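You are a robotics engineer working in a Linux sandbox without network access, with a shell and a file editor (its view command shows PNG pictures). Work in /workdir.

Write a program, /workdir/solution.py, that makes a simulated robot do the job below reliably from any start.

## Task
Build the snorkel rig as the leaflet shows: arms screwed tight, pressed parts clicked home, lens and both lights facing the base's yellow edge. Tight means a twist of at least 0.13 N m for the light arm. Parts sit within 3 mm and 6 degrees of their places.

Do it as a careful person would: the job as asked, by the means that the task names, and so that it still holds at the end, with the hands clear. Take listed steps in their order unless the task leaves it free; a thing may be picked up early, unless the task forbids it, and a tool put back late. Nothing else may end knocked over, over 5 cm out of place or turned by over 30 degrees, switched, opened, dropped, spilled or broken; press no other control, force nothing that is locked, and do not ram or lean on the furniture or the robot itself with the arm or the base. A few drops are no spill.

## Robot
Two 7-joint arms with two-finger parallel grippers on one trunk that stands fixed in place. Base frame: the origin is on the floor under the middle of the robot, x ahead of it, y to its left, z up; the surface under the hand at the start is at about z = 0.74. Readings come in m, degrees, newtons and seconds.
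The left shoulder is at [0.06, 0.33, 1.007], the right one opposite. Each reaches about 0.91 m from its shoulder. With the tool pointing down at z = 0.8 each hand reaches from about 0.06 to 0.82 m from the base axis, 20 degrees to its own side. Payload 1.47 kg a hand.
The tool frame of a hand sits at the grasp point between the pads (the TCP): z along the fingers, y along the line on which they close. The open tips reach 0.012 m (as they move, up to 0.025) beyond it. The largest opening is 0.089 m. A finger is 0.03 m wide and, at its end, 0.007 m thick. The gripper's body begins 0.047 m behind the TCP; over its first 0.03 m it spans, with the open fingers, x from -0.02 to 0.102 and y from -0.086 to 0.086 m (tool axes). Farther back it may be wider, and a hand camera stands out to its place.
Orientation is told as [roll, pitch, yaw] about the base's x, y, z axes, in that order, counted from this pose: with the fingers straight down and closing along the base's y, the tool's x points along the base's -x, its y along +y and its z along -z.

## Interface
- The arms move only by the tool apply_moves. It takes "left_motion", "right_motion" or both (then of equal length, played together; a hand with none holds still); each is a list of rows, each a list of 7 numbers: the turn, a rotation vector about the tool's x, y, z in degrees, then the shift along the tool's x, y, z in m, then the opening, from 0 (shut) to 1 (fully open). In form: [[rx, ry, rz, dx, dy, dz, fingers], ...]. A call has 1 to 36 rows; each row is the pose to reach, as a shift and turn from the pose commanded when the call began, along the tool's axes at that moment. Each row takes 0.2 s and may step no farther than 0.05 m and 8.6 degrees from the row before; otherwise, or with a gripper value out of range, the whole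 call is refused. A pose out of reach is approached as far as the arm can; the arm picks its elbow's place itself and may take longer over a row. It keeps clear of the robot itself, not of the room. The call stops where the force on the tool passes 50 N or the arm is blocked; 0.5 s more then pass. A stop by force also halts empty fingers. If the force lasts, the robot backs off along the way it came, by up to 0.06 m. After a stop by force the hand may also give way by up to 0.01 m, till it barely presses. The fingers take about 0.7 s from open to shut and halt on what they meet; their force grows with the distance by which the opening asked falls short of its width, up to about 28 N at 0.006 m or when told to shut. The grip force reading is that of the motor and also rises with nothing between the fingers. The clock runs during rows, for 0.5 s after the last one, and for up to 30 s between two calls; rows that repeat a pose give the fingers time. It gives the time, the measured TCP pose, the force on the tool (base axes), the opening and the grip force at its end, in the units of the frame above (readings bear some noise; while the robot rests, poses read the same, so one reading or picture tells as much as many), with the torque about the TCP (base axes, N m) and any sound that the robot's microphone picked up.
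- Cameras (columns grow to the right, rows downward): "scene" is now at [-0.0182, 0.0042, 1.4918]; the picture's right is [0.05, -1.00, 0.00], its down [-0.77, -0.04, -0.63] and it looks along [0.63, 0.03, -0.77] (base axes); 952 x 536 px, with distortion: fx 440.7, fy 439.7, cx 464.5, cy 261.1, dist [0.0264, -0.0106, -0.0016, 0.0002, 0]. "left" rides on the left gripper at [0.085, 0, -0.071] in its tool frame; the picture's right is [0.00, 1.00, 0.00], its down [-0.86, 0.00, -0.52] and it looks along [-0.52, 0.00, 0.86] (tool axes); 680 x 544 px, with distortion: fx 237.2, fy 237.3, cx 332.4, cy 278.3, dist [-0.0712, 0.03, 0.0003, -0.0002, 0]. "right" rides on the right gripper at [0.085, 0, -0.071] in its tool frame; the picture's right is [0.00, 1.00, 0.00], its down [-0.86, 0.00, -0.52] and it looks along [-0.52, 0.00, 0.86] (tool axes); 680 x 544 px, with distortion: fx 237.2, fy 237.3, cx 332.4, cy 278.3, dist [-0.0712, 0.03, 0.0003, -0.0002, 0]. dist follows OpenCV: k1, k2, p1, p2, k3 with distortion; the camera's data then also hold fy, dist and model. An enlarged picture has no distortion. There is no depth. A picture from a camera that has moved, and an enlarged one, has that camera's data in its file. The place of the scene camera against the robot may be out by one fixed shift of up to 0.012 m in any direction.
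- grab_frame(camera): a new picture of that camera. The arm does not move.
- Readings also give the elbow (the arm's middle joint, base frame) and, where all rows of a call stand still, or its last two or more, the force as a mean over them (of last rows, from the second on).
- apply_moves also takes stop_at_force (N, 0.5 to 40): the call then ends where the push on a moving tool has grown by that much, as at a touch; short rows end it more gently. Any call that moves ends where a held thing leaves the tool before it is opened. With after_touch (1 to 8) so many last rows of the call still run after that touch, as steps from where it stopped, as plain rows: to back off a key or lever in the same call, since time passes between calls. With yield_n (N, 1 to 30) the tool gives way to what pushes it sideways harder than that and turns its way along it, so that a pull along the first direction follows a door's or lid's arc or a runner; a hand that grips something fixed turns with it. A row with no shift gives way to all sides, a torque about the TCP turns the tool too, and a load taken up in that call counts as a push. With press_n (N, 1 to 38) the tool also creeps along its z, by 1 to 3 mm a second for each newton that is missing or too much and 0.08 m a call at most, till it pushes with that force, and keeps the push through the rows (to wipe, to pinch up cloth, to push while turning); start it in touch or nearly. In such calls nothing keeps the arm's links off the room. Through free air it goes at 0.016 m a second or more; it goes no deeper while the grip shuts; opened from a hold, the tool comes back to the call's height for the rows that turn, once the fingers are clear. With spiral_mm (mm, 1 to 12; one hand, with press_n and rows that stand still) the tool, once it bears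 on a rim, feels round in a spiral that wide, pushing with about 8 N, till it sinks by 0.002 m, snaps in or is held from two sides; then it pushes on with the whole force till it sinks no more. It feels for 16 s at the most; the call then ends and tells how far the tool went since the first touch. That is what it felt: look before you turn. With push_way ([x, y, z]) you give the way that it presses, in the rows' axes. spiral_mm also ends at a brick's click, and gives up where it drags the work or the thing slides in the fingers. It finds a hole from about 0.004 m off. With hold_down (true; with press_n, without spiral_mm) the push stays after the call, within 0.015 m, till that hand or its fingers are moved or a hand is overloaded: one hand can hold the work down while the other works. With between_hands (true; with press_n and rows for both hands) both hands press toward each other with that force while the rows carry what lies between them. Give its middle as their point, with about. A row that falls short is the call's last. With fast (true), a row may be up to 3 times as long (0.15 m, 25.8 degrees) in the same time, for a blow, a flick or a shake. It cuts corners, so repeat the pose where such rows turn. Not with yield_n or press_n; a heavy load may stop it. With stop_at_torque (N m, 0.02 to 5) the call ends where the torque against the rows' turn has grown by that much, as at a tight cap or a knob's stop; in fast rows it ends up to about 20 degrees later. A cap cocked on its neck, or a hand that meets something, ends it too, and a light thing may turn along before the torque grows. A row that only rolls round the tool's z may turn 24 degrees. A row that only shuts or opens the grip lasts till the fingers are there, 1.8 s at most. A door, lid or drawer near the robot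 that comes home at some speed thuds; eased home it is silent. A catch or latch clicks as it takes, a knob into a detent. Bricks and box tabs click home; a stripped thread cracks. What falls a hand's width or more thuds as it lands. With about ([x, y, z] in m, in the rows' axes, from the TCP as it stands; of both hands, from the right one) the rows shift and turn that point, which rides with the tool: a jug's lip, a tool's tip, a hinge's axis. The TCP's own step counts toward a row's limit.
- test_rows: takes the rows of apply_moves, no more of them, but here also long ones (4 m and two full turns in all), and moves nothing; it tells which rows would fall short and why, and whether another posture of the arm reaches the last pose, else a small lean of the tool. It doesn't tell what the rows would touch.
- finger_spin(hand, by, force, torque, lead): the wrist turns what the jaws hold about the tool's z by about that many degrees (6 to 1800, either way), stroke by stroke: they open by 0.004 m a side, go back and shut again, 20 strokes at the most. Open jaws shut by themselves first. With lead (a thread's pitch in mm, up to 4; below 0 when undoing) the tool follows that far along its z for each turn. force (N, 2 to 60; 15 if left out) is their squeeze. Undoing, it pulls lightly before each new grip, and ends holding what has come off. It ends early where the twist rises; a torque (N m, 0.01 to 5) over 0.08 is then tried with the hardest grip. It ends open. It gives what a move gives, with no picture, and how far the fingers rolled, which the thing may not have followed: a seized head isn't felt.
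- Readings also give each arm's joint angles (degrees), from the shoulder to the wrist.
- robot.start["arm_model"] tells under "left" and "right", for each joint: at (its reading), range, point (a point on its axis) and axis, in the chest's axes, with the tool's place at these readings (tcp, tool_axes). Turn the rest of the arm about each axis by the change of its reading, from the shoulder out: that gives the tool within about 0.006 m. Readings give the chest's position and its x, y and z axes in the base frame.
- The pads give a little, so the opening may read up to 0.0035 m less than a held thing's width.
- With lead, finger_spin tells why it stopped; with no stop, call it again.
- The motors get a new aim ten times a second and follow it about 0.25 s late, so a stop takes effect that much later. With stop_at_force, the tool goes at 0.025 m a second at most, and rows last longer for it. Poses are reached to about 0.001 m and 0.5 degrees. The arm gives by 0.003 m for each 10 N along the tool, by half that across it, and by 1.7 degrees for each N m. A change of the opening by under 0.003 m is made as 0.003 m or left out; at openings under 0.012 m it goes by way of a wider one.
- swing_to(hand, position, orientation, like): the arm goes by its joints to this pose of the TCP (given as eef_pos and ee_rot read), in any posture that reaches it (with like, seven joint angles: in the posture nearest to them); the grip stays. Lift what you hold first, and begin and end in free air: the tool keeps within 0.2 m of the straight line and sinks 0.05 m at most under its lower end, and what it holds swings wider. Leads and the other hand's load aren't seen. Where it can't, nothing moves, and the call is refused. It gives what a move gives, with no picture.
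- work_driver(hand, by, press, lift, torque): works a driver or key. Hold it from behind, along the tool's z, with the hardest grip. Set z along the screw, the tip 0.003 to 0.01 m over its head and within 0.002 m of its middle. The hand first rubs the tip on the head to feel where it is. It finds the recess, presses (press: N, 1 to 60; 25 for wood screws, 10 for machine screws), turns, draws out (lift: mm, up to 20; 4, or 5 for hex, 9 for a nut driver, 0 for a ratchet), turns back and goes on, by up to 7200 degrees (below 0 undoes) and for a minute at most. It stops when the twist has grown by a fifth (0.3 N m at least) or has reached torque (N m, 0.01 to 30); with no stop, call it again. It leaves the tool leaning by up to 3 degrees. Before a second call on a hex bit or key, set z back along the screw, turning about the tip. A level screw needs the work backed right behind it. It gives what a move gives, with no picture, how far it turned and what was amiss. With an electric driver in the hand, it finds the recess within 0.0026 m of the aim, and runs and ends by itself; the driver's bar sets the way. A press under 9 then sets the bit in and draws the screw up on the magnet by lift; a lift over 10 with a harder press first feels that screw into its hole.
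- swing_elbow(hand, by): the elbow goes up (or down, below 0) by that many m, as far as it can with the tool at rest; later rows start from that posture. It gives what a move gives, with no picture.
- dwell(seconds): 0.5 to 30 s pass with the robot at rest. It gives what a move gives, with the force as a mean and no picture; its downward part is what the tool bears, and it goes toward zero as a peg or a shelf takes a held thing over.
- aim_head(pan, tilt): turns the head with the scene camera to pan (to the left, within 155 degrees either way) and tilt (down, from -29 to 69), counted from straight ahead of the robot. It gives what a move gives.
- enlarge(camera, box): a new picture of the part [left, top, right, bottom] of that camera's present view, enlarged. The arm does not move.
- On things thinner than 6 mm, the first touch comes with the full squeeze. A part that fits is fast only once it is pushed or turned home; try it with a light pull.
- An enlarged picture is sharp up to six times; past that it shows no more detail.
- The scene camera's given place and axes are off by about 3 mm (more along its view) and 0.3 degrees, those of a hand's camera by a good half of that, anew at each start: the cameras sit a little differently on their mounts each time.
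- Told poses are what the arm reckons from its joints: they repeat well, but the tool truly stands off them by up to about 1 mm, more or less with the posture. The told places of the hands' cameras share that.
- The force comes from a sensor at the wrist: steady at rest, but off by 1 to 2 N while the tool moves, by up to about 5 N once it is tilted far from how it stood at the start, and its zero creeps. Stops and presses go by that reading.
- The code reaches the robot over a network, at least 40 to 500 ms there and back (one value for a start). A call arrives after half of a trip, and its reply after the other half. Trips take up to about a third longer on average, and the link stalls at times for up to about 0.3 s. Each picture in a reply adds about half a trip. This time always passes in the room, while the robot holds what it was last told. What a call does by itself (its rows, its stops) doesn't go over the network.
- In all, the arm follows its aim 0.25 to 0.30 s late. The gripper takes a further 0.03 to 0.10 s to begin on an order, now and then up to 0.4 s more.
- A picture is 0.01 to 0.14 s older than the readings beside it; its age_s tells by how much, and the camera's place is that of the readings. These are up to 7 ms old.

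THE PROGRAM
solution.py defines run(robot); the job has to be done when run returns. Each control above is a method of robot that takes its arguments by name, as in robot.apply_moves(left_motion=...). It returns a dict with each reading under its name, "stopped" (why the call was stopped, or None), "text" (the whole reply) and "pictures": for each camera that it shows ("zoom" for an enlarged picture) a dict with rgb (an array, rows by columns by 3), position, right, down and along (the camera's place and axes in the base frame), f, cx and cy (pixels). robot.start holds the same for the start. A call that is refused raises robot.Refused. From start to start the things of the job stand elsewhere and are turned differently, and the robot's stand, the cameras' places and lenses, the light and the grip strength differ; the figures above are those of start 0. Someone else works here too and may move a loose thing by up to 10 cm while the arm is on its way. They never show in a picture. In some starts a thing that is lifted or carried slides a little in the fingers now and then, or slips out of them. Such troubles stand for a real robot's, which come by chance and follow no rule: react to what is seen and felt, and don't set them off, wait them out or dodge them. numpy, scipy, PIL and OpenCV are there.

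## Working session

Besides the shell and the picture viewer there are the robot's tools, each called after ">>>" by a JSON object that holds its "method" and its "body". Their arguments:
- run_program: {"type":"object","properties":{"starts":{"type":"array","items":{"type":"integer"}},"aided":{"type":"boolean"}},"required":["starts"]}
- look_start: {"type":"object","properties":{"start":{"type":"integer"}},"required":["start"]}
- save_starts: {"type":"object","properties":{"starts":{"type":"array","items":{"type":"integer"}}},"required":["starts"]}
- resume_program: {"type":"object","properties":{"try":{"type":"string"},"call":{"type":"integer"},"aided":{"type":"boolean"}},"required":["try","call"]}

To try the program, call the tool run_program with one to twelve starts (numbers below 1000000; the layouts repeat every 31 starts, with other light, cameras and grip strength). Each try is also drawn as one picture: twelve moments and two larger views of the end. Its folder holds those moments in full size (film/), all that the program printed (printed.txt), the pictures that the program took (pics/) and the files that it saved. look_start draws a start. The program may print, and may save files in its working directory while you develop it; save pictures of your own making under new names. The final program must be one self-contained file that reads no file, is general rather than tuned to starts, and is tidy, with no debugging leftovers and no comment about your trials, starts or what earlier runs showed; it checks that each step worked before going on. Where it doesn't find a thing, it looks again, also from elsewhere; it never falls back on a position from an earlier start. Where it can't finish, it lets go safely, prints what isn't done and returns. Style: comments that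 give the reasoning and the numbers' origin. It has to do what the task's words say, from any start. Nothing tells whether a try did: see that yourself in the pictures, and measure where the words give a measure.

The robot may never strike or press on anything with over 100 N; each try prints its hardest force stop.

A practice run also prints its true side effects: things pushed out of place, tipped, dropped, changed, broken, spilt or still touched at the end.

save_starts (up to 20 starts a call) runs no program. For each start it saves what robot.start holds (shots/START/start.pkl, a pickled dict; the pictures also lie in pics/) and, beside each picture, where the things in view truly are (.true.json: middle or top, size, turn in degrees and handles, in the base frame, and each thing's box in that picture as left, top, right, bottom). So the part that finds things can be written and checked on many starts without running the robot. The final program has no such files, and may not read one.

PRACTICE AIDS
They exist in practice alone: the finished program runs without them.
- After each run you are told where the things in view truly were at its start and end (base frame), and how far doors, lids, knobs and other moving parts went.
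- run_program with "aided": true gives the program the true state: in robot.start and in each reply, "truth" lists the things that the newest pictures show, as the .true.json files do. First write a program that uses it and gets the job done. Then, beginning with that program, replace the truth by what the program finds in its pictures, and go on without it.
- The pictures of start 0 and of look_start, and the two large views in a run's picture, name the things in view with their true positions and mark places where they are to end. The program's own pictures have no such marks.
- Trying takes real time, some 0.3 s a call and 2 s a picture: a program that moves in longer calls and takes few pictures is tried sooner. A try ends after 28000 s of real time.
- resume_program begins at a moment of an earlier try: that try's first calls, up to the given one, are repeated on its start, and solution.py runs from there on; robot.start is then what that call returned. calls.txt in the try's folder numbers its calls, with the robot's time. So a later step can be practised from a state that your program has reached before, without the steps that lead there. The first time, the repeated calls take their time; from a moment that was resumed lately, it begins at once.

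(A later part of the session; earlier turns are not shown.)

>>> {"method": "run_program", "body": {"starts": [2,3,5,8,9,10,11,12], "aided": true}}

```text
start 2: the program ran to its end; ended at 1122 s after 532 calls; force stops 0; side effects: none; picture: runs/017_start2/film.png
truly, at the start (base frame, m): rig base middle [0.61, 0.059, 0.797], turned -87.0 degrees; white dive camera middle [0.671, -0.442, 0.766], turned 94.0 degrees; anti-fog cartridge middle [0.58, -0.29, 0.766], turned -45.0 degrees; dive filter middle [0.665, -0.278, 0.78], turned -86.0 degrees; bridge bar middle [0.762, 0.098, 0.762], turned -81.0 degrees; blue grip middle [0.528, 0.16, 0.782], turned 73.0 degrees; orange float middle [0.363, 0.316, 0.761], turned 164.0 degrees; orange float middle [0.629, 0.246, 0.761], turned -58.0 degrees; blue grip middle [0.402, 0.236, 0.782], turned 48.0 degrees; orange float middle [0.888, -0.221, 0.761], turned 178.0 degrees; orange float middle [0.718, -0.12, 0.761], turned -144.0 degrees; dive housing middle [0.476, -0.032, 0.761], turned 55.0 degrees; housing lid middle [0.394, -0.17, 0.753], turned -170.0 degrees; bubble level middle [0.547, -0.143, 0.748], turned -45.0 degrees; light arm middle [0.691, 0.454, 0.809], turned -84.0 degrees; dive light middle [0.59, 0.529, 0.755], turned -126.0 degrees
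truly, at the end (base frame, m): rig base middle [0.61, 0.059, 0.797], turned -87.0 degrees; white dive camera middle [0.611, 0.067, 0.781], turned -87.0 degrees; anti-fog cartridge middle [0.614, 0.026, 0.781], turned 93.0 degrees; dive filter middle [0.584, 0.066, 0.788], turned 93.0 degrees; bridge bar middle [0.611, 0.059, 0.844], turned 93.0 degrees; blue grip middle [0.606, 0.159, 0.793], turned 91.0 degrees; orange float middle [0.606, 0.158, 0.923], turned 152.0 degrees; orange float middle [0.606, 0.159, 0.881], turned -87.0 degrees; blue grip middle [0.616, -0.041, 0.793], turned 20.0 degrees; orange float middle [0.616, -0.04, 0.923], turned -162.0 degrees; orange float middle [0.616, -0.041, 0.881], turned -126.0 degrees; dive housing middle [0.605, 0.059, 0.772], turned -87.0 degrees; housing lid middle [0.611, 0.059, 0.8], turned 92.0 degrees; bubble level middle [0.611, 0.059, 0.853], turned -27.0 degrees; light arm middle [0.616, -0.041, 0.901], turned -145.0 degrees; dive light middle [0.616, -0.041, 0.97], turned -87.0 degrees
The snorkel rig is built.

start 3: the program ran to its end; ended at 985 s after 493 calls; force stops 0; side effects: none; picture: runs/017_start3/film.png
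truly, at the start (base frame, m): rig base middle [0.465, 0.172, 0.797], turned 178.0 degrees; white dive camera middle [0.768, -0.225, 0.766], turned -141.0 degrees; anti-fog cartridge middle [0.573, -0.364, 0.766], turned -95.0 degrees; dive filter middle [0.616, -0.247, 0.78], turned -77.0 degrees; bridge bar middle [0.799, 0.028, 0.762], turned -82.0 degrees; blue grip middle [0.613, 0.049, 0.782], turned -116.0 degrees; orange float middle [0.923, 0.396, 0.761], turned 18.0 degrees; orange float middle [0.734, 0.235, 0.761], turned 117.0 degrees; blue grip middle [0.429, 0.333, 0.782], turned -86.0 degrees; orange float middle [0.706, -0.337, 0.761], turned -88.0 degrees; orange float middle [0.472, -0.332, 0.761], turned -28.0 degrees; dive housing middle [0.445, 0.006, 0.761], turned -9.0 degrees; housing lid middle [0.605, -0.085, 0.753], turned 78.0 degrees; bubble level middle [0.7, -0.067, 0.748], turned -37.0 degrees; light arm middle [0.738, 0.511, 0.809], turned -66.0 degrees; dive light middle [0.676, 0.394, 0.767], turned -146.0 degrees
truly, at the end (base frame, m): rig base middle [0.464, 0.174, 0.797], turned 178.0 degrees; white dive camera middle [0.472, 0.172, 0.781], turned 178.0 degrees; anti-fog cartridge middle [0.431, 0.175, 0.781], turned 178.0 degrees; dive filter middle [0.473, 0.199, 0.788], turned -2.0 degrees; bridge bar middle [0.464, 0.173, 0.844], turned 178.0 degrees; blue grip middle [0.564, 0.169, 0.793], turned -102.0 degrees; orange float middle [0.563, 0.169, 0.923], turned 0.0 degrees; orange float middle [0.564, 0.169, 0.881], turned 114.0 degrees; blue grip middle [0.364, 0.177, 0.793], turned -118.0 degrees; orange float middle [0.363, 0.176, 0.923], turned -30.0 degrees; orange float middle [0.364, 0.176, 0.881], turned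 30.0 degrees; dive housing middle [0.464, 0.179, 0.772], turned 178.0 degrees; housing lid middle [0.464, 0.173, 0.8], turned -2.0 degrees; bubble level middle [0.555, 0.025, 0.748], turned 43.0 degrees; light arm middle [0.364, 0.176, 0.901], turned -129.0 degrees; dive light middle [0.676, 0.394, 0.767], turned -146.0 degrees
Stopped: no grasp takes the level home. Not mounted: level, light, light

start 5: the program ran to its end; ended at 397 s after 235 calls; force stops 0; side effects: none; picture: runs/017_start5/film.png
truly, at the start (base frame, m): rig base middle [0.452, -0.114, 0.797], turned -179.0 degrees; white dive camera middle [0.553, -0.214, 0.766], turned -115.0 degrees; anti-fog cartridge middle [0.463, -0.447, 0.766], turned -77.0 degrees; dive filter middle [0.706, -0.362, 0.78], turned -85.0 degrees; bridge bar middle [0.439, 0.061, 0.748], turned -179.0 degrees; blue grip middle [0.459, 0.349, 0.782], turned -141.0 degrees; orange float middle [0.673, 0.062, 0.761], turned 57.0 degrees; orange float middle [0.814, 0.125, 0.761], turned 34.0 degrees; blue grip middle [0.622, -0.089, 0.782], turned 82.0 degrees; orange float middle [0.699, -0.266, 0.761], turned 123.0 degrees; orange float middle [0.553, -0.385, 0.761], turned -102.0 degrees; dive housing middle [0.357, -0.269, 0.761], turned 37.0 degrees; housing lid middle [0.718, -0.501, 0.753], turned 167.0 degrees; bubble level middle [0.623, -0.279, 0.748], turned 176.0 degrees; light arm middle [0.691, 0.261, 0.809], turned -89.0 degrees; dive light middle [0.412, 0.148, 0.755], turned -171.0 degrees
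truly, at the end (base frame, m): rig base middle [0.447, -0.113, 0.797], turned 180.0 degrees; white dive camera middle [0.455, -0.114, 0.781], turned 180.0 degrees; anti-fog cartridge middle [0.414, -0.114, 0.781], turned 0.0 degrees; dive filter middle [0.455, -0.088, 0.788], turned 0.0 degrees; bridge bar middle [0.439, 0.061, 0.748], turned -179.0 degrees; blue grip middle [0.347, -0.113, 0.793], turned 157.0 degrees; orange float middle [0.673, 0.062, 0.761], turned 57.0 degrees; orange float middle [0.814, 0.125, 0.761], turned 34.0 degrees; blue grip middle [0.547, -0.115, 0.793], turned 82.0 degrees; orange float middle [0.699, -0.266, 0.761], turned 123.0 degrees; orange float middle [0.553, -0.385, 0.761], turned -102.0 degrees; dive housing middle [0.447, -0.107, 0.772], turned -180.0 degrees; housing lid middle [0.447, -0.114, 0.8], turned -180.0 degrees; bubble level middle [0.623, -0.279, 0.748], turned 176.0 degrees; light arm middle [0.691, 0.261, 0.809], turned -89.0 degrees; dive light middle [0.4, 0.3, 0.755], turned 180.0 degrees
Stopped: no grasp takes the bar home. Not mounted: bar, arm, arm, float, float, float, float, level, light, light

start 8: the program ran to its end; ended at 1122 s after 519 calls; force stops 0; side effects: none; picture: runs/017_start8/film.png
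truly, at the start (base frame, m): rig base middle [0.433, 0.017, 0.797], turned -169.0 degrees; white dive camera middle [0.773, -0.242, 0.766], turned -33.0 degrees; anti-fog cartridge middle [0.567, -0.396, 0.766], turned -68.0 degrees; dive filter middle [0.565, -0.322, 0.78], turned -115.0 degrees; bridge bar middle [0.649, 0.027, 0.748], turned -97.0 degrees; blue grip middle [0.44, 0.187, 0.782], turned -44.0 degrees; orange float middle [0.52, 0.228, 0.761], turned -77.0 degrees; orange float middle [0.739, 0.317, 0.761], turned 88.0 degrees; blue grip middle [0.756, 0.462, 0.782], turned -175.0 degrees; orange float middle [0.724, -0.377, 0.761], turned 155.0 degrees; orange float middle [0.653, -0.157, 0.761], turned -169.0 degrees; dive housing middle [0.431, -0.382, 0.761], turned 126.0 degrees; housing lid middle [0.521, -0.099, 0.753], turned -160.0 degrees; bubble level middle [0.7, -0.47, 0.748], turned -103.0 degrees; light arm middle [0.577, 0.39, 0.809], turned -114.0 degrees; dive light middle [0.499, 0.397, 0.767], turned -119.0 degrees
truly, at the end (base frame, m): rig base middle [0.432, 0.018, 0.797], turned -170.0 degrees; white dive camera middle [0.44, 0.019, 0.781], turned -170.0 degrees; anti-fog cartridge middle [0.399, 0.012, 0.781], turned 10.0 degrees; dive filter middle [0.436, 0.045, 0.788], turned -170.0 degrees; bridge bar middle [0.433, 0.017, 0.844], turned 10.0 degrees; blue grip middle [0.531, 0.034, 0.793], turned -65.0 degrees; orange float middle [0.531, 0.035, 0.881], turned -97.0 degrees; orange float middle [0.531, 0.034, 0.923], turned 52.0 degrees; blue grip middle [0.334, 0.0, 0.793], turned 120.0 degrees; orange float middle [0.334, 0.0, 0.923], turned -150.0 degrees; orange float middle [0.334, 0.0, 0.881], turned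 -130.0 degrees; dive housing middle [0.431, 0.024, 0.772], turned -170.0 degrees; housing lid middle [0.432, 0.017, 0.8], turned -170.0 degrees; bubble level middle [0.433, 0.017, 0.853], turned -48.0 degrees; light arm middle [0.334, 0.0, 0.901], turned 180.0 degrees; dive light middle [0.334, 0.0, 0.97], turned -171.0 degrees
The snorkel rig is built.

start 9: the program ran to its end; ended at 1082 s after 513 calls; force stops 0; side effects: none; picture: runs/017_start9/film.png
truly, at the start (base frame, m): rig base middle [0.52, -0.24, 0.797], turned 172.0 degrees; white dive camera middle [0.699, -0.377, 0.766], turned -68.0 degrees; anti-fog cartridge middle [0.544, -0.481, 0.766], turned -64.0 degrees; dive filter middle [0.608, -0.421, 0.78], turned -79.0 degrees; bridge bar middle [0.681, -0.08, 0.752], turned -166.0 degrees; blue grip middle [0.389, 0.123, 0.782], turned 6.0 degrees; orange float middle [0.807, 0.265, 0.761], turned 0.0 degrees; orange float middle [0.706, 0.162, 0.761], turned -6.0 degrees; blue grip middle [0.646, 0.102, 0.782], turned -67.0 degrees; orange float middle [0.888, -0.468, 0.761], turned -171.0 degrees; orange float middle [0.655, -0.562, 0.761], turned -162.0 degrees; dive housing middle [0.479, -0.393, 0.761], turned -78.0 degrees; housing lid middle [0.494, -0.055, 0.753], turned -128.0 degrees; bubble level middle [0.476, -0.586, 0.748], turned 131.0 degrees; light arm middle [0.724, 0.343, 0.809], turned -94.0 degrees; dive light middle [0.62, 0.408, 0.76], turned 165.0 degrees
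truly, at the end (base frame, m): rig base middle [0.521, -0.237, 0.797], turned 173.0 degrees; white dive camera middle [0.529, -0.238, 0.781], turned 173.0 degrees; anti-fog cartridge middle [0.488, -0.234, 0.781], turned -7.0 degrees; dive filter middle [0.532, -0.212, 0.788], turned -7.0 degrees; bridge bar middle [0.521, -0.237, 0.844], turned 173.0 degrees; blue grip middle [0.421, -0.225, 0.793], turned -32.0 degrees; orange float middle [0.422, -0.226, 0.923], turned -52.0 degrees; orange float middle [0.422, -0.226, 0.881], turned -43.0 degrees; blue grip middle [0.62, -0.25, 0.793], turned -90.0 degrees; orange float middle [0.62, -0.249, 0.923], turned -148.0 degrees; orange float middle [0.62, -0.25, 0.881], turned -139.0 degrees; dive housing middle [0.522, -0.231, 0.772], turned 173.0 degrees; housing lid middle [0.521, -0.238, 0.8], turned 173.0 degrees; bubble level middle [0.521, -0.238, 0.853], turned -176.0 degrees; light arm middle [0.422, -0.226, 0.901], turned -157.0 degrees; dive light middle [0.422, -0.226, 0.97], turned 173.0 degrees
The snorkel rig is built.

start 10: the program ran to its end; ended at 1158 s after 397 calls; force stops 0; side effects: none; picture: runs/017_start10/film.png
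truly, at the start (base frame, m): rig base middle [0.466, -0.015, 0.797], turned 58.0 degrees; white dive camera middle [0.531, -0.551, 0.766], turned 124.0 degrees; anti-fog cartridge middle [0.381, -0.405, 0.766], turned -55.0 degrees; dive filter middle [0.674, -0.309, 0.78], turned -86.0 degrees; bridge bar middle [0.686, 0.0, 0.759], turned 77.0 degrees; blue grip middle [0.581, 0.439, 0.782], turned 174.0 degrees; orange float middle [0.677, 0.164, 0.761], turned 55.0 degrees; orange float middle [0.836, 0.202, 0.761], turned -55.0 degrees; blue grip middle [0.662, 0.241, 0.782], turned -71.0 degrees; orange float middle [0.682, -0.449, 0.761], turned 103.0 degrees; orange float middle [0.294, -0.223, 0.761], turned -54.0 degrees; dive housing middle [0.694, -0.186, 0.761], turned 125.0 degrees; housing lid middle [0.477, -0.216, 0.753], turned 58.0 degrees; bubble level middle [0.753, -0.364, 0.748], turned 112.0 degrees; light arm middle [0.546, 0.309, 0.809], turned -108.0 degrees; dive light middle [0.335, 0.241, 0.755], turned -140.0 degrees
truly, at the end (base frame, m): rig base middle [0.444, 0.07, 0.797], turned 96.0 degrees; white dive camera middle [0.444, 0.063, 0.781], turned 96.0 degrees; anti-fog cartridge middle [0.44, 0.104, 0.781], turned 96.0 degrees; dive filter middle [0.47, 0.065, 0.788], turned 96.0 degrees; bridge bar middle [0.443, 0.07, 0.844], turned 95.0 degrees; blue grip middle [0.433, 0.17, 0.793], turned 165.0 degrees; orange float middle [0.677, 0.164, 0.761], turned 55.0 degrees; orange float middle [0.836, 0.202, 0.761], turned -55.0 degrees; blue grip middle [0.453, -0.029, 0.793], turned -65.0 degrees; orange float middle [0.682, -0.449, 0.761], turned 103.0 degrees; orange float middle [0.294, -0.223, 0.761], turned -54.0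 degrees; dive housing middle [0.45, 0.071, 0.772], turned 96.0 degrees; housing lid middle [0.443, 0.07, 0.8], turned 96.0 degrees; bubble level middle [0.753, -0.364, 0.748], turned 112.0 degrees; light arm middle [0.433, 0.17, 0.902], turned -42.0 degrees; dive light middle [0.335, 0.241, 0.755], turned -140.0 degrees
Stopped: no grasp takes the arm home. Not mounted: arm, float, float, float, float, level, light, light

start 11: the program ran to its end; ended at 369 s after 157 calls; force stops 0; side effects: none; picture: runs/017_start11/film.png
truly, at the start (base frame, m): rig base middle [0.568, -0.046, 0.797], turned -95.0 degrees; white dive camera middle [0.31, -0.354, 0.766], turned -139.0 degrees; anti-fog cartridge middle [0.556, -0.47, 0.766], turned -56.0 degrees; dive filter middle [0.633, -0.433, 0.78], turned -93.0 degrees; bridge bar middle [0.696, 0.012, 0.759], turned -72.0 degrees; blue grip middle [0.47, 0.005, 0.782], turned 127.0 degrees; orange float middle [0.352, 0.015, 0.761], turned -67.0 degrees; orange float middle [0.755, 0.206, 0.761], turned 16.0 degrees; blue grip middle [0.386, 0.186, 0.782], turned 124.0 degrees; orange float middle [0.576, -0.289, 0.761], turned 29.0 degrees; orange float middle [0.738, -0.382, 0.761], turned 6.0 degrees; dive housing middle [0.426, -0.291, 0.761], turned -148.0 degrees; housing lid middle [0.407, -0.058, 0.753], turned -3.0 degrees; bubble level middle [0.607, -0.522, 0.748], turned 29.0 degrees; light arm middle [0.65, 0.301, 0.809], turned -93.0 degrees; dive light middle [0.413, 0.102, 0.755], turned -40.0 degrees
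truly, at the end (base frame, m): rig base middle [0.568, -0.046, 0.797], turned -95.0 degrees; white dive camera middle [0.31, -0.354, 0.766], turned -139.0 degrees; anti-fog cartridge middle [0.556, -0.47, 0.766], turned -56.0 degrees; dive filter middle [0.633, -0.433, 0.78], turned -93.0 degrees; bridge bar middle [0.696, 0.012, 0.759], turned -72.0 degrees; blue grip middle [0.38, 0.401, 0.782], turned -176.0 degrees; orange float middle [0.352, 0.015, 0.761], turned -67.0 degrees; orange float middle [0.755, 0.206, 0.761], turned 16.0 degrees; blue grip middle [0.386, 0.186, 0.782], turned 124.0 degrees; orange float middle [0.576, -0.289, 0.761], turned 29.0 degrees; orange float middle [0.738, -0.382, 0.761], turned 6.0 degrees; dive housing middle [0.514, -0.068, 0.769], turned -95.0 degrees; housing lid middle [0.3, -0.198, 0.753], turned 31.0 degrees; bubble level middle [0.607, -0.522, 0.748], turned 29.0 degrees; light arm middle [0.65, 0.301, 0.809], turned -93.0 degrees; dive light middle [0.413, 0.102, 0.755], turned -40.0 degrees
Stopped: no grasp takes the housing home. Not mounted: housing, cartridge, camera, lid, filter, grip, grip, bar, arm, arm, float, float, float, float, level, light, light

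start 12: the program ran to its end; ended at 1412 s after 492 calls; force stops 0; side effects: none; picture: runs/017_start12/film.png
truly, at the start (base frame, m): rig base middle [0.491, 0.064, 0.797], turned 9.0 degrees; white dive camera middle [0.728, -0.317, 0.766], turned -131.0 degrees; anti-fog cartridge middle [0.465, -0.357, 0.766], turned -35.0 degrees; dive filter middle [0.549, -0.269, 0.78], turned -106.0 degrees; bridge bar middle [0.694, 0.111, 0.762], turned -91.0 degrees; blue grip middle [0.633, 0.546, 0.782], turned 164.0 degrees; orange float middle [0.447, 0.211, 0.761], turned 12.0 degrees; orange float middle [0.712, 0.418, 0.761], turned -105.0 degrees; blue grip middle [0.558, 0.22, 0.782], turned -32.0 degrees; orange float middle [0.577, -0.399, 0.761], turned -93.0 degrees; orange float middle [0.674, -0.135, 0.761], turned -11.0 degrees; dive housing middle [0.445, -0.134, 0.761], turned 38.0 degrees; housing lid middle [0.586, -0.057, 0.753], turned 17.0 degrees; bubble level middle [0.616, -0.333, 0.748], turned 32.0 degrees; light arm middle [0.546, 0.372, 0.809], turned -103.0 degrees; dive light middle [0.615, 0.315, 0.755], turned -179.0 degrees
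truly, at the end (base frame, m): rig base middle [0.491, 0.064, 0.797], turned 10.0 degrees; white dive camera middle [0.483, 0.063, 0.781], turned 10.0 degrees; anti-fog cartridge middle [0.523, 0.07, 0.781], turned 10.0 degrees; dive filter middle [0.497, -0.113, 0.758], turned 31.0 degrees; bridge bar middle [0.694, 0.111, 0.762], turned -91.0 degrees; blue grip middle [0.633, 0.546, 0.782], turned 164.0 degrees; orange float middle [0.447, 0.211, 0.761], turned 12.0 degrees; orange float middle [0.712, 0.418, 0.761], turned -105.0 degrees; blue grip middle [0.558, 0.22, 0.782], turned -32.0 degrees; orange float middle [0.577, -0.399, 0.761], turned -93.0 degrees; orange float middle [0.674, -0.135, 0.761], turned -11.0 degrees; dive housing middle [0.492, 0.058, 0.772], turned 10.0 degrees; housing lid middle [0.49, 0.065, 0.8], turned 10.0 degrees; bubble level middle [0.616, -0.333, 0.748], turned 32.0 degrees; light arm middle [0.546, 0.372, 0.809], turned -103.0 degrees; dive light middle [0.615, 0.315, 0.755], turned -179.0 degrees
Stopped: the jaws missed the filter. Not mounted: filter, grip, grip, bar, arm, arm, float, float, float, float, level, light, light
```

```bash
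cd /workdir && W=190 dev/lg 017_start3 | sed -n '/===== level/,$p' | head -40; echo; W=190 dev/lg 017_start5 | sed -n '/===== bar/,$p' | head -40
```

```text
951c466 ===== level [0 0 104] cpu176
958c468 swing r [-87 93 152 111 -60 147 80] [-142 52 136 119 -34 101 40] 2s 
958c469 route level 0.8s r10(1.3)d8w26 r10(1.3)d8w26
964c472 go r [686 -73 832]y-165l[3 -10] 6s 
964c473 inspect level r [701.1 -66.7 739.9]y-165.0l0.1 d[1.2 2.4 -0.1]r[-0.1 0 0 ] 0.88 n1 err[1.1 0.3 0.2]t0/0 #108
968c476 inspect level r d[0.2 0 0.9]r[-0.1 -0.1 0 ] 0.9 n2 err[1.3 0.2 1.1]t0/0 #109
976c481 apply r [490.2 115.6 919.3] F[-0.8, 0.7, -0.6] Tz-0.02 w0.0 the held thing left the tool
976c481 NOGO r [469 136 905]y-122l[8 -5] 4s q[-4 43 66 93 -44 62 18] at [490 116 919]y-126l[8 -6] the level slipped out of the hand
976c481 TROUBLE the level slipped out of the hand
976c481 ===== level [0 0 104] cpu179
980c487 SEEK far 0s level:0.93 [551.8 23.7 757.1]y180.0l176.8 err[-3.5 -1.6 0.9]t180/177 #110
980c487 ROUTE level 0.1s NONE
980c487 TROUBLE no grasp takes the level home
980c487 ===== level [0 0 104] cpu180
980c488 ROUTE level 0.1s NONE
980c488 TROUBLE no grasp takes the level home
980c488 ===== level [0 0 104] cpu181
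980c489 ROUTE level 0.1s NONE
980c489 TROUBLE no grasp takes the level home
980c489 ===== level [0 0 104] cpu182
980c490 ROUTE level 0.1s NONE
980c490 TROUBLE no grasp takes the level home
980c490 ===== level [0 0 104] cpu182
980c491 ROUTE level 0.1s NONE
980c491 TROUBLE no grasp takes the level home
980c491 ===== level [0 0 104] cpu183
980c492 ROUTE level 0.1s NONE
980c492 TROUBLE no grasp takes the level home
980c492 ===== level [0 0 104] cpu184
980c493 ROUTE level 0.1s NONE
980c493 TROUBLE no grasp takes the level home
980c493 END cpu184

331c194 ===== bar [0 0 95.5] cpu50
336c196 route bar 0.3s r1(2.0)d6w28 r0(1.5)d6w28
342c199 go r [437 64 829]y-179l[0 -1] 7s 
342c200 inspect bar r [438.9 62.8 746.3]y1.3l178.8 d[0.5 -1.1 -12.5]r[4.3 -177.8 -0.2] 0.83 n1 err[-0.3 1.8 -10.2]y0t0/179 #45
342c200 ROUTE bar 0.1s NONE
342c200 ROUTE light 0.1s r28(0.9)d16w62 r0(0.5)d16w62
355c203 go r [383 123 862]y-126l[0 0] 12s 
355c204 inspect light r [390.5 145.5 751.6]y-171.0l80.0 d[4.4 -0.5 -6.5]r[-7.4 26.8 -0.7] 0.89 n1 err[0.6 0.9 0.5]t80/80 #46
355c204 ROUTE bar 0.1s NONE
355c204 ROUTE light 0.1s l0(0.5)d16w62 l0(0.5)d16w62
367c210 go l [419 150 832]y-171l[0 0] 12s 
367c211 inspect light l [390.6 144.8 751.8]y-170.6l79.9 d[0.1 -0.6 0.3]r[0.1 -0.1 0.1] 0.88 n2 err[0.7 0.2 0.8]t80/80 #47
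371c214 inspect light l d[-0.5 -0.3 -0.9]r[0.3 0.2 -0.2] 0.88 n3 err[0.2 -0.1 -0.1]t80/80 #48
378c219 go l [406 300 796]y-180l[0 0] 2s 
378c220 hold light w61.9 d[-0.1 0 0 ]r[-0.1 0 0.1] [0.91] err[-0.1 0 0.3]t80/80 #49
387c227 inspect light l d[0.3 -0.1 -0.1]r[0.2 0 0.1] 0.96 n1 err[0.3 -0.1 0.2]t80/80 #50
387c227 ROUTE bar 0.1s NONE
387c227 TROUBLE no grasp takes the bar home
387c227 ===== bar [0 0 95.5] cpu63
391c229 ROUTE bar 0.1s NONE
391c229 TROUBLE no grasp takes the bar home
391c229 ===== bar [0 0 95.5] cpu64
391c230 ROUTE bar 0.1s NONE
391c230 TROUBLE no grasp takes the bar home
391c230 ===== bar [0 0 95.5] cpu65
391c231 ROUTE bar 0.1s NONE
391c231 TROUBLE no grasp takes the bar home
391c231 ===== bar [0 0 95.5] cpu65
391c232 ROUTE bar 0.1s NONE
391c232 TROUBLE no grasp takes the bar home
391c232 ===== bar [0 0 95.5] cpu66
391c233 ROUTE bar 0.1s NONE
391c233 TROUBLE no grasp takes the bar home
391c233 ===== bar [0 0 95.5] cpu67
391c234 ROUTE bar 0.1s NONE
391c234 TROUBLE no grasp takes the bar home
391c234 ===== bar [0 0 95.5] cpu68
391c235 ROUTE bar 0.1s NONE
391c235 TROUBLE no grasp takes the bar home
391c235 END cpu69
```

```bash
cd /workdir && W=175 dev/lg 017_start10 | sed -n '/===== arm/,$p' | grep -v "apply\|^[0-9c]* \(rig\|mouth\)" | head -75 | tail -62
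```

```text
708c272 route arm 0.1s l0(0.2)d42w16 l0(0.2)d42w16
717c276 go l [405 -106 993]y132l[0 0] 9s 
717c277 inspect arm l [404.2 -107.3 845.8]y132.0l0.0 d[-0.3 -0.3 -0.3]r[0.3 -0.2 0 ] 0.81 n2 #62
722c280 inspect arm l d[0.4 0.5 0.4]r[-0.4 0.3 0 ] 0.75 n3 #63
780c284 finge l {'by': 1440, 'lead': np.float64(1.25), 'torque': 0.19} d[-1.1 -0.4 1.6] F[0.8, 0.0, 0.1] Tz0.01 w24.8 the twist at the wrist rose to the torque asked for {'fin
784c287 verify arm seated d[-0.1 1.9 -0.2]r[0.1 0.3 0.1] [0.78 0.78 1 ] #64
784c287 ===== arm [100 0 104] cpu109
793c289 swing l [-57 -30 14 122 7 88 -5] [-142 52 136 119 -34 101 40] 4s 
793c290 route arm 0.1s l0(0.2)d42w16 l0(0.2)d42w16
800c294 go l [551 304 899]y180l[0 0] 8s 
800c295 inspect arm l [546.5 307.2 752.4]y180.0l0.1 d[-5 3.4 0.4]r[0.1 0 0 ] 0.74 n1 err[0.4 -1.8 0.5]t0/0 #65
805c298 inspect arm l d[0 0 0.1]r[0 0.1 0 ] 0.8 n2 err[0.4 -1.8 0.6]t0/0 #66
814c303 go l [506 95 961]y147l[0 0] 3s 
814c306 hold arm w16.0 d[-0.4 0 -0.1]r[0.2 0 0 ] [0.82 0.82] err[0 -1 0.4]t0/0 #67
884c309 finge l {'by': 1440, 'lead': np.float64(1.25), 'torque': 0.19} d[-0.8 0.5 3.5] F[0.6, 0.5, 0.5] Tz0.01 w24.8 {'fingers rolled': 1090.0, 'strokes': 7}
903c310 finge l {'by': 1440, 'lead': np.float64(1.25), 'torque': 0.19} d[-0.9 0.6 3.3] F[0.8, 0.4, 0.4] Tz0.01 w24.8 the twist at the wrist rose to the torque asked for {'fing
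952c311 finge l {'by': -540, 'lead': np.float64(-1.25), 'torque': 0.19} d[-1.3 1.5 5 ] F[1.1, -0.1, 0.4] Tz0.01 w24.8 {'fingers rolled': -540.0, 'strokes': 5}
956c314 LOW verify arm loose d[0.7 0.3 1.1]r[0.2 0 0 ] [0.89 0.89 1 ] err[-0.6 -0.5 -0.2]t0/0 #70
956c314 TROUBLE the arm isn't home
956c314 ===== arm [100 0 104] cpu114
965c316 swing l [-26 -29 -9 122 -4 87 7] [-142 52 136 119 -34 101 40] 4s 
965c321 SEEK far 0s arm:0.67 [611.5 68.5 752 ]y0.0l0.1 moved137 #71
965c321 route arm 0.1s l0(0.2)d42w16 l0(0.3)d42w16
977c325 go l [612 69 899]y150l[0 0] 12s 
977c326 LOW inspect arm l [586.9 58.1 740 ]y150.0l0.0 d[-24.6 -10.5 -12 ]r[0.1 0 0 ] 0.19 n1 #72
977c326 TROUBLE the arm isn't where it was
977c326 ===== arm [100 0 104] cpu117
988c329 swing l [-73 -33 25 121 13 89 -12] [-142 52 136 119 -34 101 40] 4s 
988c334 SEEK far 2s arm:0.65 [699.3 75 767.8]y6.0l97.8 #73
988c334 ROUTE arm 10.1s l17(2.0)d6w16 l3(2.2)d6w16 l43(3.4)d6w16 l50(2.7)d6w16 l0(0.2)d42w16 l0(0.3)d42w16
1012c338 go l [612 86 861]y156l[0 0] 24s 
1012c339 LOW inspect arm l [707.5 72.9 757.7]y-6.6l96.7 d[8.4 11.6 -9 ]r[0.2 1.1 -13.9] 0.27 n1 #74
1012c339 TROUBLE the arm isn't where it was
1012c339 ===== arm [100 0 104] cpu133
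1019c346 SEEK far 1s arm:0.56 [598.3 63.1 753.7]y-171.3l92.8 #75
1019c346 ROUTE arm 5.8s l7(2.6)d6w16 l7(2.2)d6w16 r53(3.8)d6w16 r40(2.3)d6w16 l0(0.2)d42w16 l0(0.3)d42w16
1037c349 go l [612 88 851]y156l[0 0] 17s 
1037c350 LOW inspect arm l [705.6 75.1 750.6]y-93.3l96.5 d[-5 10.9 -6.8]r[-5.4 69.2 143.7] 0.32 n1 #76
1037c350 TROUBLE the arm isn't where it was
1037c350 ===== arm [100 0 104] cpu143
1043c356 SEEK far 1s arm:0.00 #77
1043c356 HUNT arm
1054c358 go l [584 86 870]y155l[0 0] 10s 
1054c359 SEEK near 2s arm:0.00 #78
1062c361 go l [242 546 870]y-164l[0 0] 8s 
1062c362 SEEK near 2s arm:0.00 #79
1069c364 go l [615 68 870]y-173l[0 0] 8s 
1069c365 SEEK near 2s arm:0.00 #80
1076c367 go l [335 41 870]y166l[0 0] 7s 
1076c368 SEEK near 2s arm:0.00 #81
1083c370 go l [511 -52 870]y140l[0 0] 7s 
1083c371 SEEK near 2s arm:0.00 #82
1099c376 go r [563 -33 870]y-55l[0 0] 16s 
1099c377 SEEK near 0s arm:0.84 [421.6 121.9 758.2]y84.3l95.8 #83
1099c377 ROUTE arm 14.3s r14(1.9)d8w16 r17(2.3)d8w16 r53(3.8)d6w16 r40(2.3)d6w16 l0(0.2)d42w16 l0(0.3)d42w16
1120c379 go r [386 59 853]y-162l[0 0] 21s 
1120c380 LOW inspect arm r [449.6 19.1 767.6]y20.6l98.1 d[17.9 10 7.1]r[159.4 13.3 -42.1] 0.44 n1 #84
1120c380 TROUBLE the arm isn't where it was
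1120c380 ===== arm [100 0 104] cpu179
1131c387 SEEK far 6s base:0.60 [446.2 64.4 740 ]y-84.3l0.1 moved88 err[1.1 -5.7 0 ]y180t0/0 #85
1131c387 SEEK far 0s arm:0.63 [516.7 194.6 752 ]y-0.0l0.1 #86
1131c387 route arm 0.1s l0(0.2)d42w16 l0(0.2)d42w16
```

```bash
cd /workdir && W=175 dev/lg 017_start11 | head -64
```

```text
0c2 mount left d[0.3 -0.2 -2 ]r[0.1 0 -0.1] 0.82
7c4 swing l [63 -34 -24 121 -13 90 -138] [-142 52 136 119 -34 101 40] 5s 
7c6 mount right d[2.8 0.4 -0.4]r[-0.1 0 0.1] 0.57
14c8 swing r [58 -22 -20 113 -7 88 -140] [-142 52 136 119 -34 101 40] 6s 
15c14 SEEK far 21s housing:0.62 #1
43c16 go l [529 -33 865]y174l[0 0] 27s 
43c17 inspect base l [570.2 -47.3 740.6]y-95.3l0.2 d[-4.1 -9.9 0.7]r[0.1 -0.2 0 ] 0.82 n1 err[1 -1.3 0.6]y-0t0/0 #2
43c17 set up base[1 -1.3 0.6 float[1.6 4.8 0 float[-2.4 7.2 0 float[0.2 -2.7 0 float[7.5 0.7 0 grip[6.3 -2.7 0.4 grip[4.6 0.7 0.3 lid[6.3 1.7 -0.1 cartridge[1.8 8.7 0 level[1.
43c17 ===== housing [0 0 11] cpu26
49c19 route housing 0.4s r10(1.0)d8w38 r10(1.3)d8w38
55c22 go r [419 -297 858]y-148l[5 -8] 6s 
55c23 inspect housing r [430.9 -299.8 739.5]y-148.3l0.1 d[-0.3 -10.3 -0.5]r[-0.1 -0.1 -0.1] 0.79 n1 err[1.5 -3.2 -0.5]y-0t0/0 #3
55c23 route housing 0.3s r10(1.0)d8w38 r10(1.3)d8w38
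58c25 go r [418 -307 858]y-148l[5 -9] 3s 
58c26 inspect housing r [429.8 -300 738.3]y-148.4l0.2 d[-1.2 -0.2 -1.2]r[0 -0.1 -0.1] 0.85 n2 err[0.3 -3.5 -1.7]y-0t0/0 #4
62c29 inspect housing r d[-0.2 0 -0.6]r[0.2 -0.2 -0.3] 0.71 n3 err[0.1 -3.4 -2.3]y-1t0/0 #5
72c34 go r [543 -74 836]y-95l[10 -1] 4s 
72c37 SLID hold housing w38.0 d[-1.4 1.5 4.4]r[-0.5 -0.2 0 ] [0.69 0.89] err[2.3 -2.9 -2.1]y-0t1/1 #6
72c37 rig d[2.1 -1.8 -1.7]r[-0.1 0.2 0 ] met0.81/7 err[3.3 -3 -1 ]y-0t0/0 #7
72c37 mouth base d[0 0 -0.1]r[0 0 0] met0.84 #8
72c37 ROUTE housing held 0.8s r10(2.0)d4w38 r10(1.0)d8w38 r10(1.3)d8w38
80c39 go r [394 -463 828]y150l[-5 -9] 9s 
80c40 hold housing w38.0 d[0 0 0.1]r[0 0 -0.1] [0.82 0.83] err[-2 -1 -3.1]y0t0/0 #9
88c46 inspect housing r d[0.4 -0.7 -1.7]r[-0.3 -0.1 -0.7] 0.78 n1 err[-1.6 -1.7 -1.7]y-1t0/0 #10
88c46 route housing 0.3s r10(1.0)d8w38 r10(1.3)d8w38
91c48 go r [385 -458 856]y149l[-5 -9] 2s 
91c49 inspect housing r [396.8 -466.2 737.7]y149.3l0.2 d[-0.3 0.2 -0.6]r[0.2 0.1 0 ] 0.8 n2 err[-1.8 -1.5 -2.3]y-1t0/0 #11
95c52 inspect housing r d[-0.1 0.2 -0.4]r[-0.1 0.1 0.2] 0.75 n3 err[-1.9 -1.3 -2.7]y-0t0/0 #12
107c57 go r [545 -75 835]y-95l[10 -1] 6s 
107c60 SLID hold housing w38.0 d[-0.1 1.5 4.2]r[-0.7 -0.1 -0.1] [0.69 0.89] err[2.7 -2.4 -2.4]y-0t1/1 #13
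107c60 rig d[-0.3 -0.1 -0.4]r[-0.1 0 0.1] met0.84/7 err[3.1 -3.1 -1.5]y-0t0/0 #14
107c60 mouth base d[0 0 -0.1]r[0 0 0] met0.88 #15
107c60 ROUTE housing held 0.8s r10(1.9)d4w38 r10(1.0)d8w38 r10(1.3)d8w38
116c62 go r [393 -462 828]y150l[-4 -9] 9s 
116c63 hold housing w38.0 d[-0.1 -0.1 0.2]r[-0.1 0.1 0 ] [0.84 0.84] err[-2 -0.9 -4.2]y-0t0/0 #16
124c69 inspect housing r d[0.9 -1.1 -1.6]r[-0.3 0 -0.2] 0.78 n1 err[-1.1 -1.1 -1.6]y-0t0/0 #17
124c69 route housing 0.3s r10(1.0)d8w38 r10(1.3)d8w38
127c71 go r [385 -459 856]y150l[-5 -9] 2s 
127c72 inspect housing r [397.5 -467 739.1]y150.1l0.2 d[-0.1 -0.1 0.8]r[0.1 0.1 0.3] 0.67 n2 err[-1.3 -1.3 -0.9]y0t0/0 #18
131c75 inspect housing r d[-0.3 0.4 -1.2]r[0 0 0] 0.74 n3 err[-1.6 -0.9 -2.1]y0t0/0 #19
143c80 go r [545 -76 834]y-95l[10 -1] 6s 
143c83 SLID hold housing w38.0 d[-1.4 1.5 4.2]r[-0.6 -0.2 0.1] [0.68 0.87] err[3.3 -2.9 -3 ]y-0t0/1 #20
143c83 rig d[0.4 -0.4 0 ]r[0 0 0] met0.85/7 err[3.4 -3.5 -1.6]y-0t0/0 #21
143c83 mouth base d[0 0 -0.1]r[0 0 0] met0.89 #22
143c83 ROUTE housing held 0.8s r10(1.9)d4w38 r10(1.0)d8w38 r10(1.3)d8w38
148c85 apply r [527.4 -115 937.6] F[-0.3, 0.4, 0.2] Tz0.0 w0.0 the held thing left the tool
148c85 NOGO r [394 -463 828]y150l[-5 -9] 5s q[-52 44 90 113 -43 65 -20] at [527 -115 938]y-107l[9 -2] the housing slipped out of the hand
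148c85 TROUBLE the housing slipped out of the hand
148c85 ===== housing [0 0 11] cpu43
152c91 SEEK far 19s housing:0.00 #23
152c91 HUNT housing
179c93 go l [532 -24 865]y143l[0 0] 27s 
179c94 LOW verify housing absent d[0 -0.5 -10.8]r[1.3 0.2 0.1] [0.47 0.51 0.58] #24
188c98 go r [251 -530 870]y100l[0 0] 9s 
188c99 SEEK near 44s housing:0.00 #25
221c101 go r [488 -111 870]y175l[0 0] 34s 
221c102 SEEK near 50s housing:0.70 [537.2 -68.9 775.6]y-83.2l61.7 err[1.7 -1.7 11.3]t22/62 #26
221c102 route housing 0.2s r56(2.3)d12w38 r20(2.0)d12w38
253c104 go r [484 -90 876]y-150l[0 0] 32s 
253c105 inspect housing r [537.3 -72.2 775.3]y-97.3l65.0 d[-0.1 0 -2 ]r[26 -5.5 -13.1] 0.74 n1 err[1.7 -1.7 9.3]t22/65 #27
253c105 ROUTE housing 2.1s NONE
253c105 ROUTE grip 0.2s l0(0.2)d42w30 l0(0.2)d42w30
292c109 go l [475 6 867]y135l[0 0] 39s 
292c110 inspect grip l [469.1 4.8 741.1]y135.0l0.0 d[-5.6 -0.9 1.1]r[0 0 0] 0.89 n1 err[-0.9 -0.2 1.4]t0/0 #28
```

```bash
cd /workdir && W=175 dev/lg 017_start10 | sed -n '/===== arm/,$p' | head -32 | cut -c1-150;  W=175 dev/lg 017_start10 | grep "rig d" | awk '{printf "%s %s %s %s %s %s | ", $1,$3,$4,$5,$6,$7}' | cut -c1-900; echo; W=175 dev/lg 017_start10 | tail -8; grep -h "mount" runs/01[5-7]*/log.txt | awk '{$1="";$2="";printf "%s |", $0}' | sed 's/mount //g; s/  */ /g'
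```

```text
534c244 ===== arm [-100 0 104] cpu102
540c247 route arm 0.2s l0(0.2)d42w16 l0(0.4)d42w16
547c250 go l [529 237 899]y-165l[0 0] 7s 
547c251 inspect arm l [524.9 239.8 751.8]y-165.0l0.4 d[-4.4 3.2 -0.2]r[-0.2 0.2 0 ] 0.72 n1 #56
552c254 inspect arm l d[0.1 0 0.4]r[0 0.1 0 ] 0.76 n2 #57
562c259 go l [380 -129 961]y132l[0 0] 4s 
562c262 hold arm w15.5 d[0 0 0.1]r[0 -0.2 0 ] [0.7 0.74] #58
562c262 rig d[-0.3 -1.8 0.2]r[0.1 0.1 0.1] met0.69/7 err[0.2 -1.4 0.3]y0t0/0 #59
562c262 mouth base d[0.1 -0.3 0 ]r[0 0 0] met0.82 #60
572c264 apply l d[-0.6 1 4.5] F[1.2, 0.0, 0.6] Tz0.02 w15.5 FORCE 
649c265 finge l {'by': 1440, 'lead': np.float64(1.25), 'torque': 0.19} d[-0.7 1.2 3.6] F[0.8, -0.2, 0.6] Tz0.02 w24.8 the twist at the wrist rose to t
694c266 finge l {'by': -540, 'lead': np.float64(-1.25), 'torque': 0.19} d[-1.4 0.6 4.5] F[0.7, 0.0, 0.5] Tz0.01 w24.8 {'fingers rolled': -540.0, 'stro
698c269 LOW verify arm loose d[-0.6 0.8 1.8]r[0.1 0.3 0 ] [0.85 0.85 1 ] #61
698c269 TROUBLE the arm isn't home
698c269 ===== arm [-100 0 104] cpu108
708c271 swing l [16 -39 -36 121 -21 92 26] [-142 52 136 119 -34 101 40] 5s 
708c272 route arm 0.1s l0(0.2)d42w16 l0(0.2)d42w16
717c276 go l [405 -106 993]y132l[0 0] 9s 
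717c277 inspect arm l [404.2 -107.3 845.8]y132.0l0.0 d[-0.3 -0.3 -0.3]r[0.3 -0.2 0 ] 0.81 n2 #62
722c280 inspect arm l d[0.4 0.5 0.4]r[-0.4 0.3 0 ] 0.75 n3 #63
728c283 apply l d[-0.7 -0.3 2.2] F[0.6, -1.1, 1.1] Tz-0.01 w16.0 FORCE 
780c284 finge l {'by': 1440, 'lead': np.float64(1.25), 'torque': 0.19} d[-1.1 -0.4 1.6] F[0.8, 0.0, 0.1] Tz0.01 w24.8 the twist at the wrist rose to t
784c287 verify arm seated d[-0.1 1.9 -0.2]r[0.1 0.3 0.1] [0.78 0.78 1 ] #64
784c287 ===== arm [100 0 104] cpu109
793c289 swing l [-57 -30 14 122 7 88 -5] [-142 52 136 119 -34 101 40] 4s 
793c290 route arm 0.1s l0(0.2)d42w16 l0(0.2)d42w16
800c294 go l [551 304 899]y180l[0 0] 8s 
800c295 inspect arm l [546.5 307.2 752.4]y180.0l0.1 d[-5 3.4 0.4]r[0.1 0 0 ] 0.74 n1 err[0.4 -1.8 0.5]t0/0 #65
805c298 inspect arm l d[0 0 0.1]r[0 0.1 0 ] 0.8 n2 err[0.4 -1.8 0.6]t0/0 #66
814c303 go l [506 95 961]y147l[0 0] 3s 
814c306 hold arm w16.0 d[-0.4 0 -0.1]r[0.2 0 0 ] [0.82 0.82] err[0 -1 0.4]t0/0 #67
814c306 rig d[-1.3 -0.1 0.5]r[0 0.1 -0.1] met0.71/7 err[-0.2 -1.1 0.8]y-0t0/0 #68
86c35 d[0.6 1 -0.3]r[0 0.1 -0.3] | 158c70 d[0.4 1.4 1.4]r[0.2 -0.1 -0.4] | 214c99 d[1.5 -0.4 -1 ]r[-0.2 -0.2 | 264c125 d[-0.1 0.4 -0.1]r[0.1 0 0 | 316c155 d[1 0.9 -0.5]r[0.1 0 -0.3] | 373c183 d[-1.6 0.8 0.4]r[0 -0.1 0.8] | 424c207 d[-0.2 -1.4 0.6]r[0 0 -0.8] | 518c239 d[0.6 1.3 -0.9]r[-0.1 -0.1 0 | 562c262 d[-0.3 -1.8 0.2]r[0.1 0.1 0.1] | 814c306 d[-1.3 -0.1 0.5]r[0 0.1 -0.1] | 

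1145c390 ===== arm [100 0 104] cpu188
1150c396 SEEK far 1s arm:0.61 [607.8 229.8 753.8]y21.0l93.3 #88
1150c396 ROUTE arm 1.9s NONE
1150c396 TROUBLE no grasp takes the arm home
1150c396 ===== arm [100 0 104] cpu193
1150c397 ROUTE arm 1.9s NONE
1150c397 TROUBLE no grasp takes the arm home
1150c397 END cpu195
 left d[ 0.6 0.2 -0.6]r[-0. -0. -0.] 0.75 | right d[-0.7 0.5 3.2]r[ 0.1 -0.1 -0.1] 0.77 | left d[ 1.1 -0.9 -2.3]r[ 0.1 -0. -0. ] 0.8 | right d[-0.1 -0.5 -0.7]r[-0. -0. 0.] 0.8 | left d[ 0.6 0.2 -0.6]r[-0. -0. -0.] 0.75 | right d[-0.7 0.5 3.2]r[ 0.1 -0.1 -0.1] 0.77 | left d[ 0.4 1. -1.2]r[-0.1 -0. -0.1] 0.82 | right d[-1.7 -0.2 1.7]r[ 0.3 -0. -0.1] 0.74 | left d[-0.9 0.3 -0. ]r[ 0.1 -0. -0.1] 0.79 | right d[ 0.4 -0. 0.1]r[-0. -0. -0.] 0.78 | left d[ 0.5 1.2 -3. ]r[-0. -0. -0.1] 0.75 | right d[-1.8 1.4 3.6]r[ 0.1 0. -0. ] 0.78 | left d[-2.8 -1.1 2.4]r[-0. -0.1 -0. ] 0.8 | right d[0.4 0.7 0.7]r[-0.1 -0. 0.1] 0.83 | left d[ 0.7 -1.9 -0. ]r[ 0.1 -0. 0. ] 0.8 | right d[-0.6 0.4 1.6]r[ 0.1 -0. -0. ] 0.78 | left d[0.7 1.9 1.1]r[-0. -0.1 -0. ] 0.81 | right d[ 1.1 -0. -1.8]r[ 0. -0. -0.] 0.76 | left d[ 0.3 -0.2 -2. ]r[ 0.1 0. -0.1] 0.82 | right d[ 2.8 0.4 -0.4]r[-0.1 0. 0.1] 0.57 | left d[-2.1 0.4 1.5]r[-0.1 -0. 0.1] 0.75 | right d[ 0.3 -0.3 0.1]r[ 0.1 -0.1 -0. ] 0.82 | left d[ 1.4 -0.9 -1.9]r[-0. 0. -0.1] 0.77 | right d[-1.3 -0. 1.4]r[ 0.1 -0. -0. ] 0.76 | left d[ 1.2 -0.4 -1.2]r[-0. -0. 0.] 0.79 | right d[-1.8 0.6 0.9]r[-0.1 -0.1 -0. ] 0.78 | left d[ 0.1 -0.6 -1.2]r[-0.2 -0. 0.2] 0.8 | right d[ 1.2 -0.2 -0.4]r[ 0. -0. 0.] 0.76 | left d[-2.1 -0.5 2.6]r[-0.2 -0. 0. ] 0.78 | right d[-1.4 1. 0.2]r[-0. -0. -0.] 0.76 | left d[-0.2 0.9 1.4]r[-0.1 -0. 0.1] 0.77 | right d[-0. -1.3 -1.4]r[ 0.2 -0.1 -0. ] 0.77 |
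```

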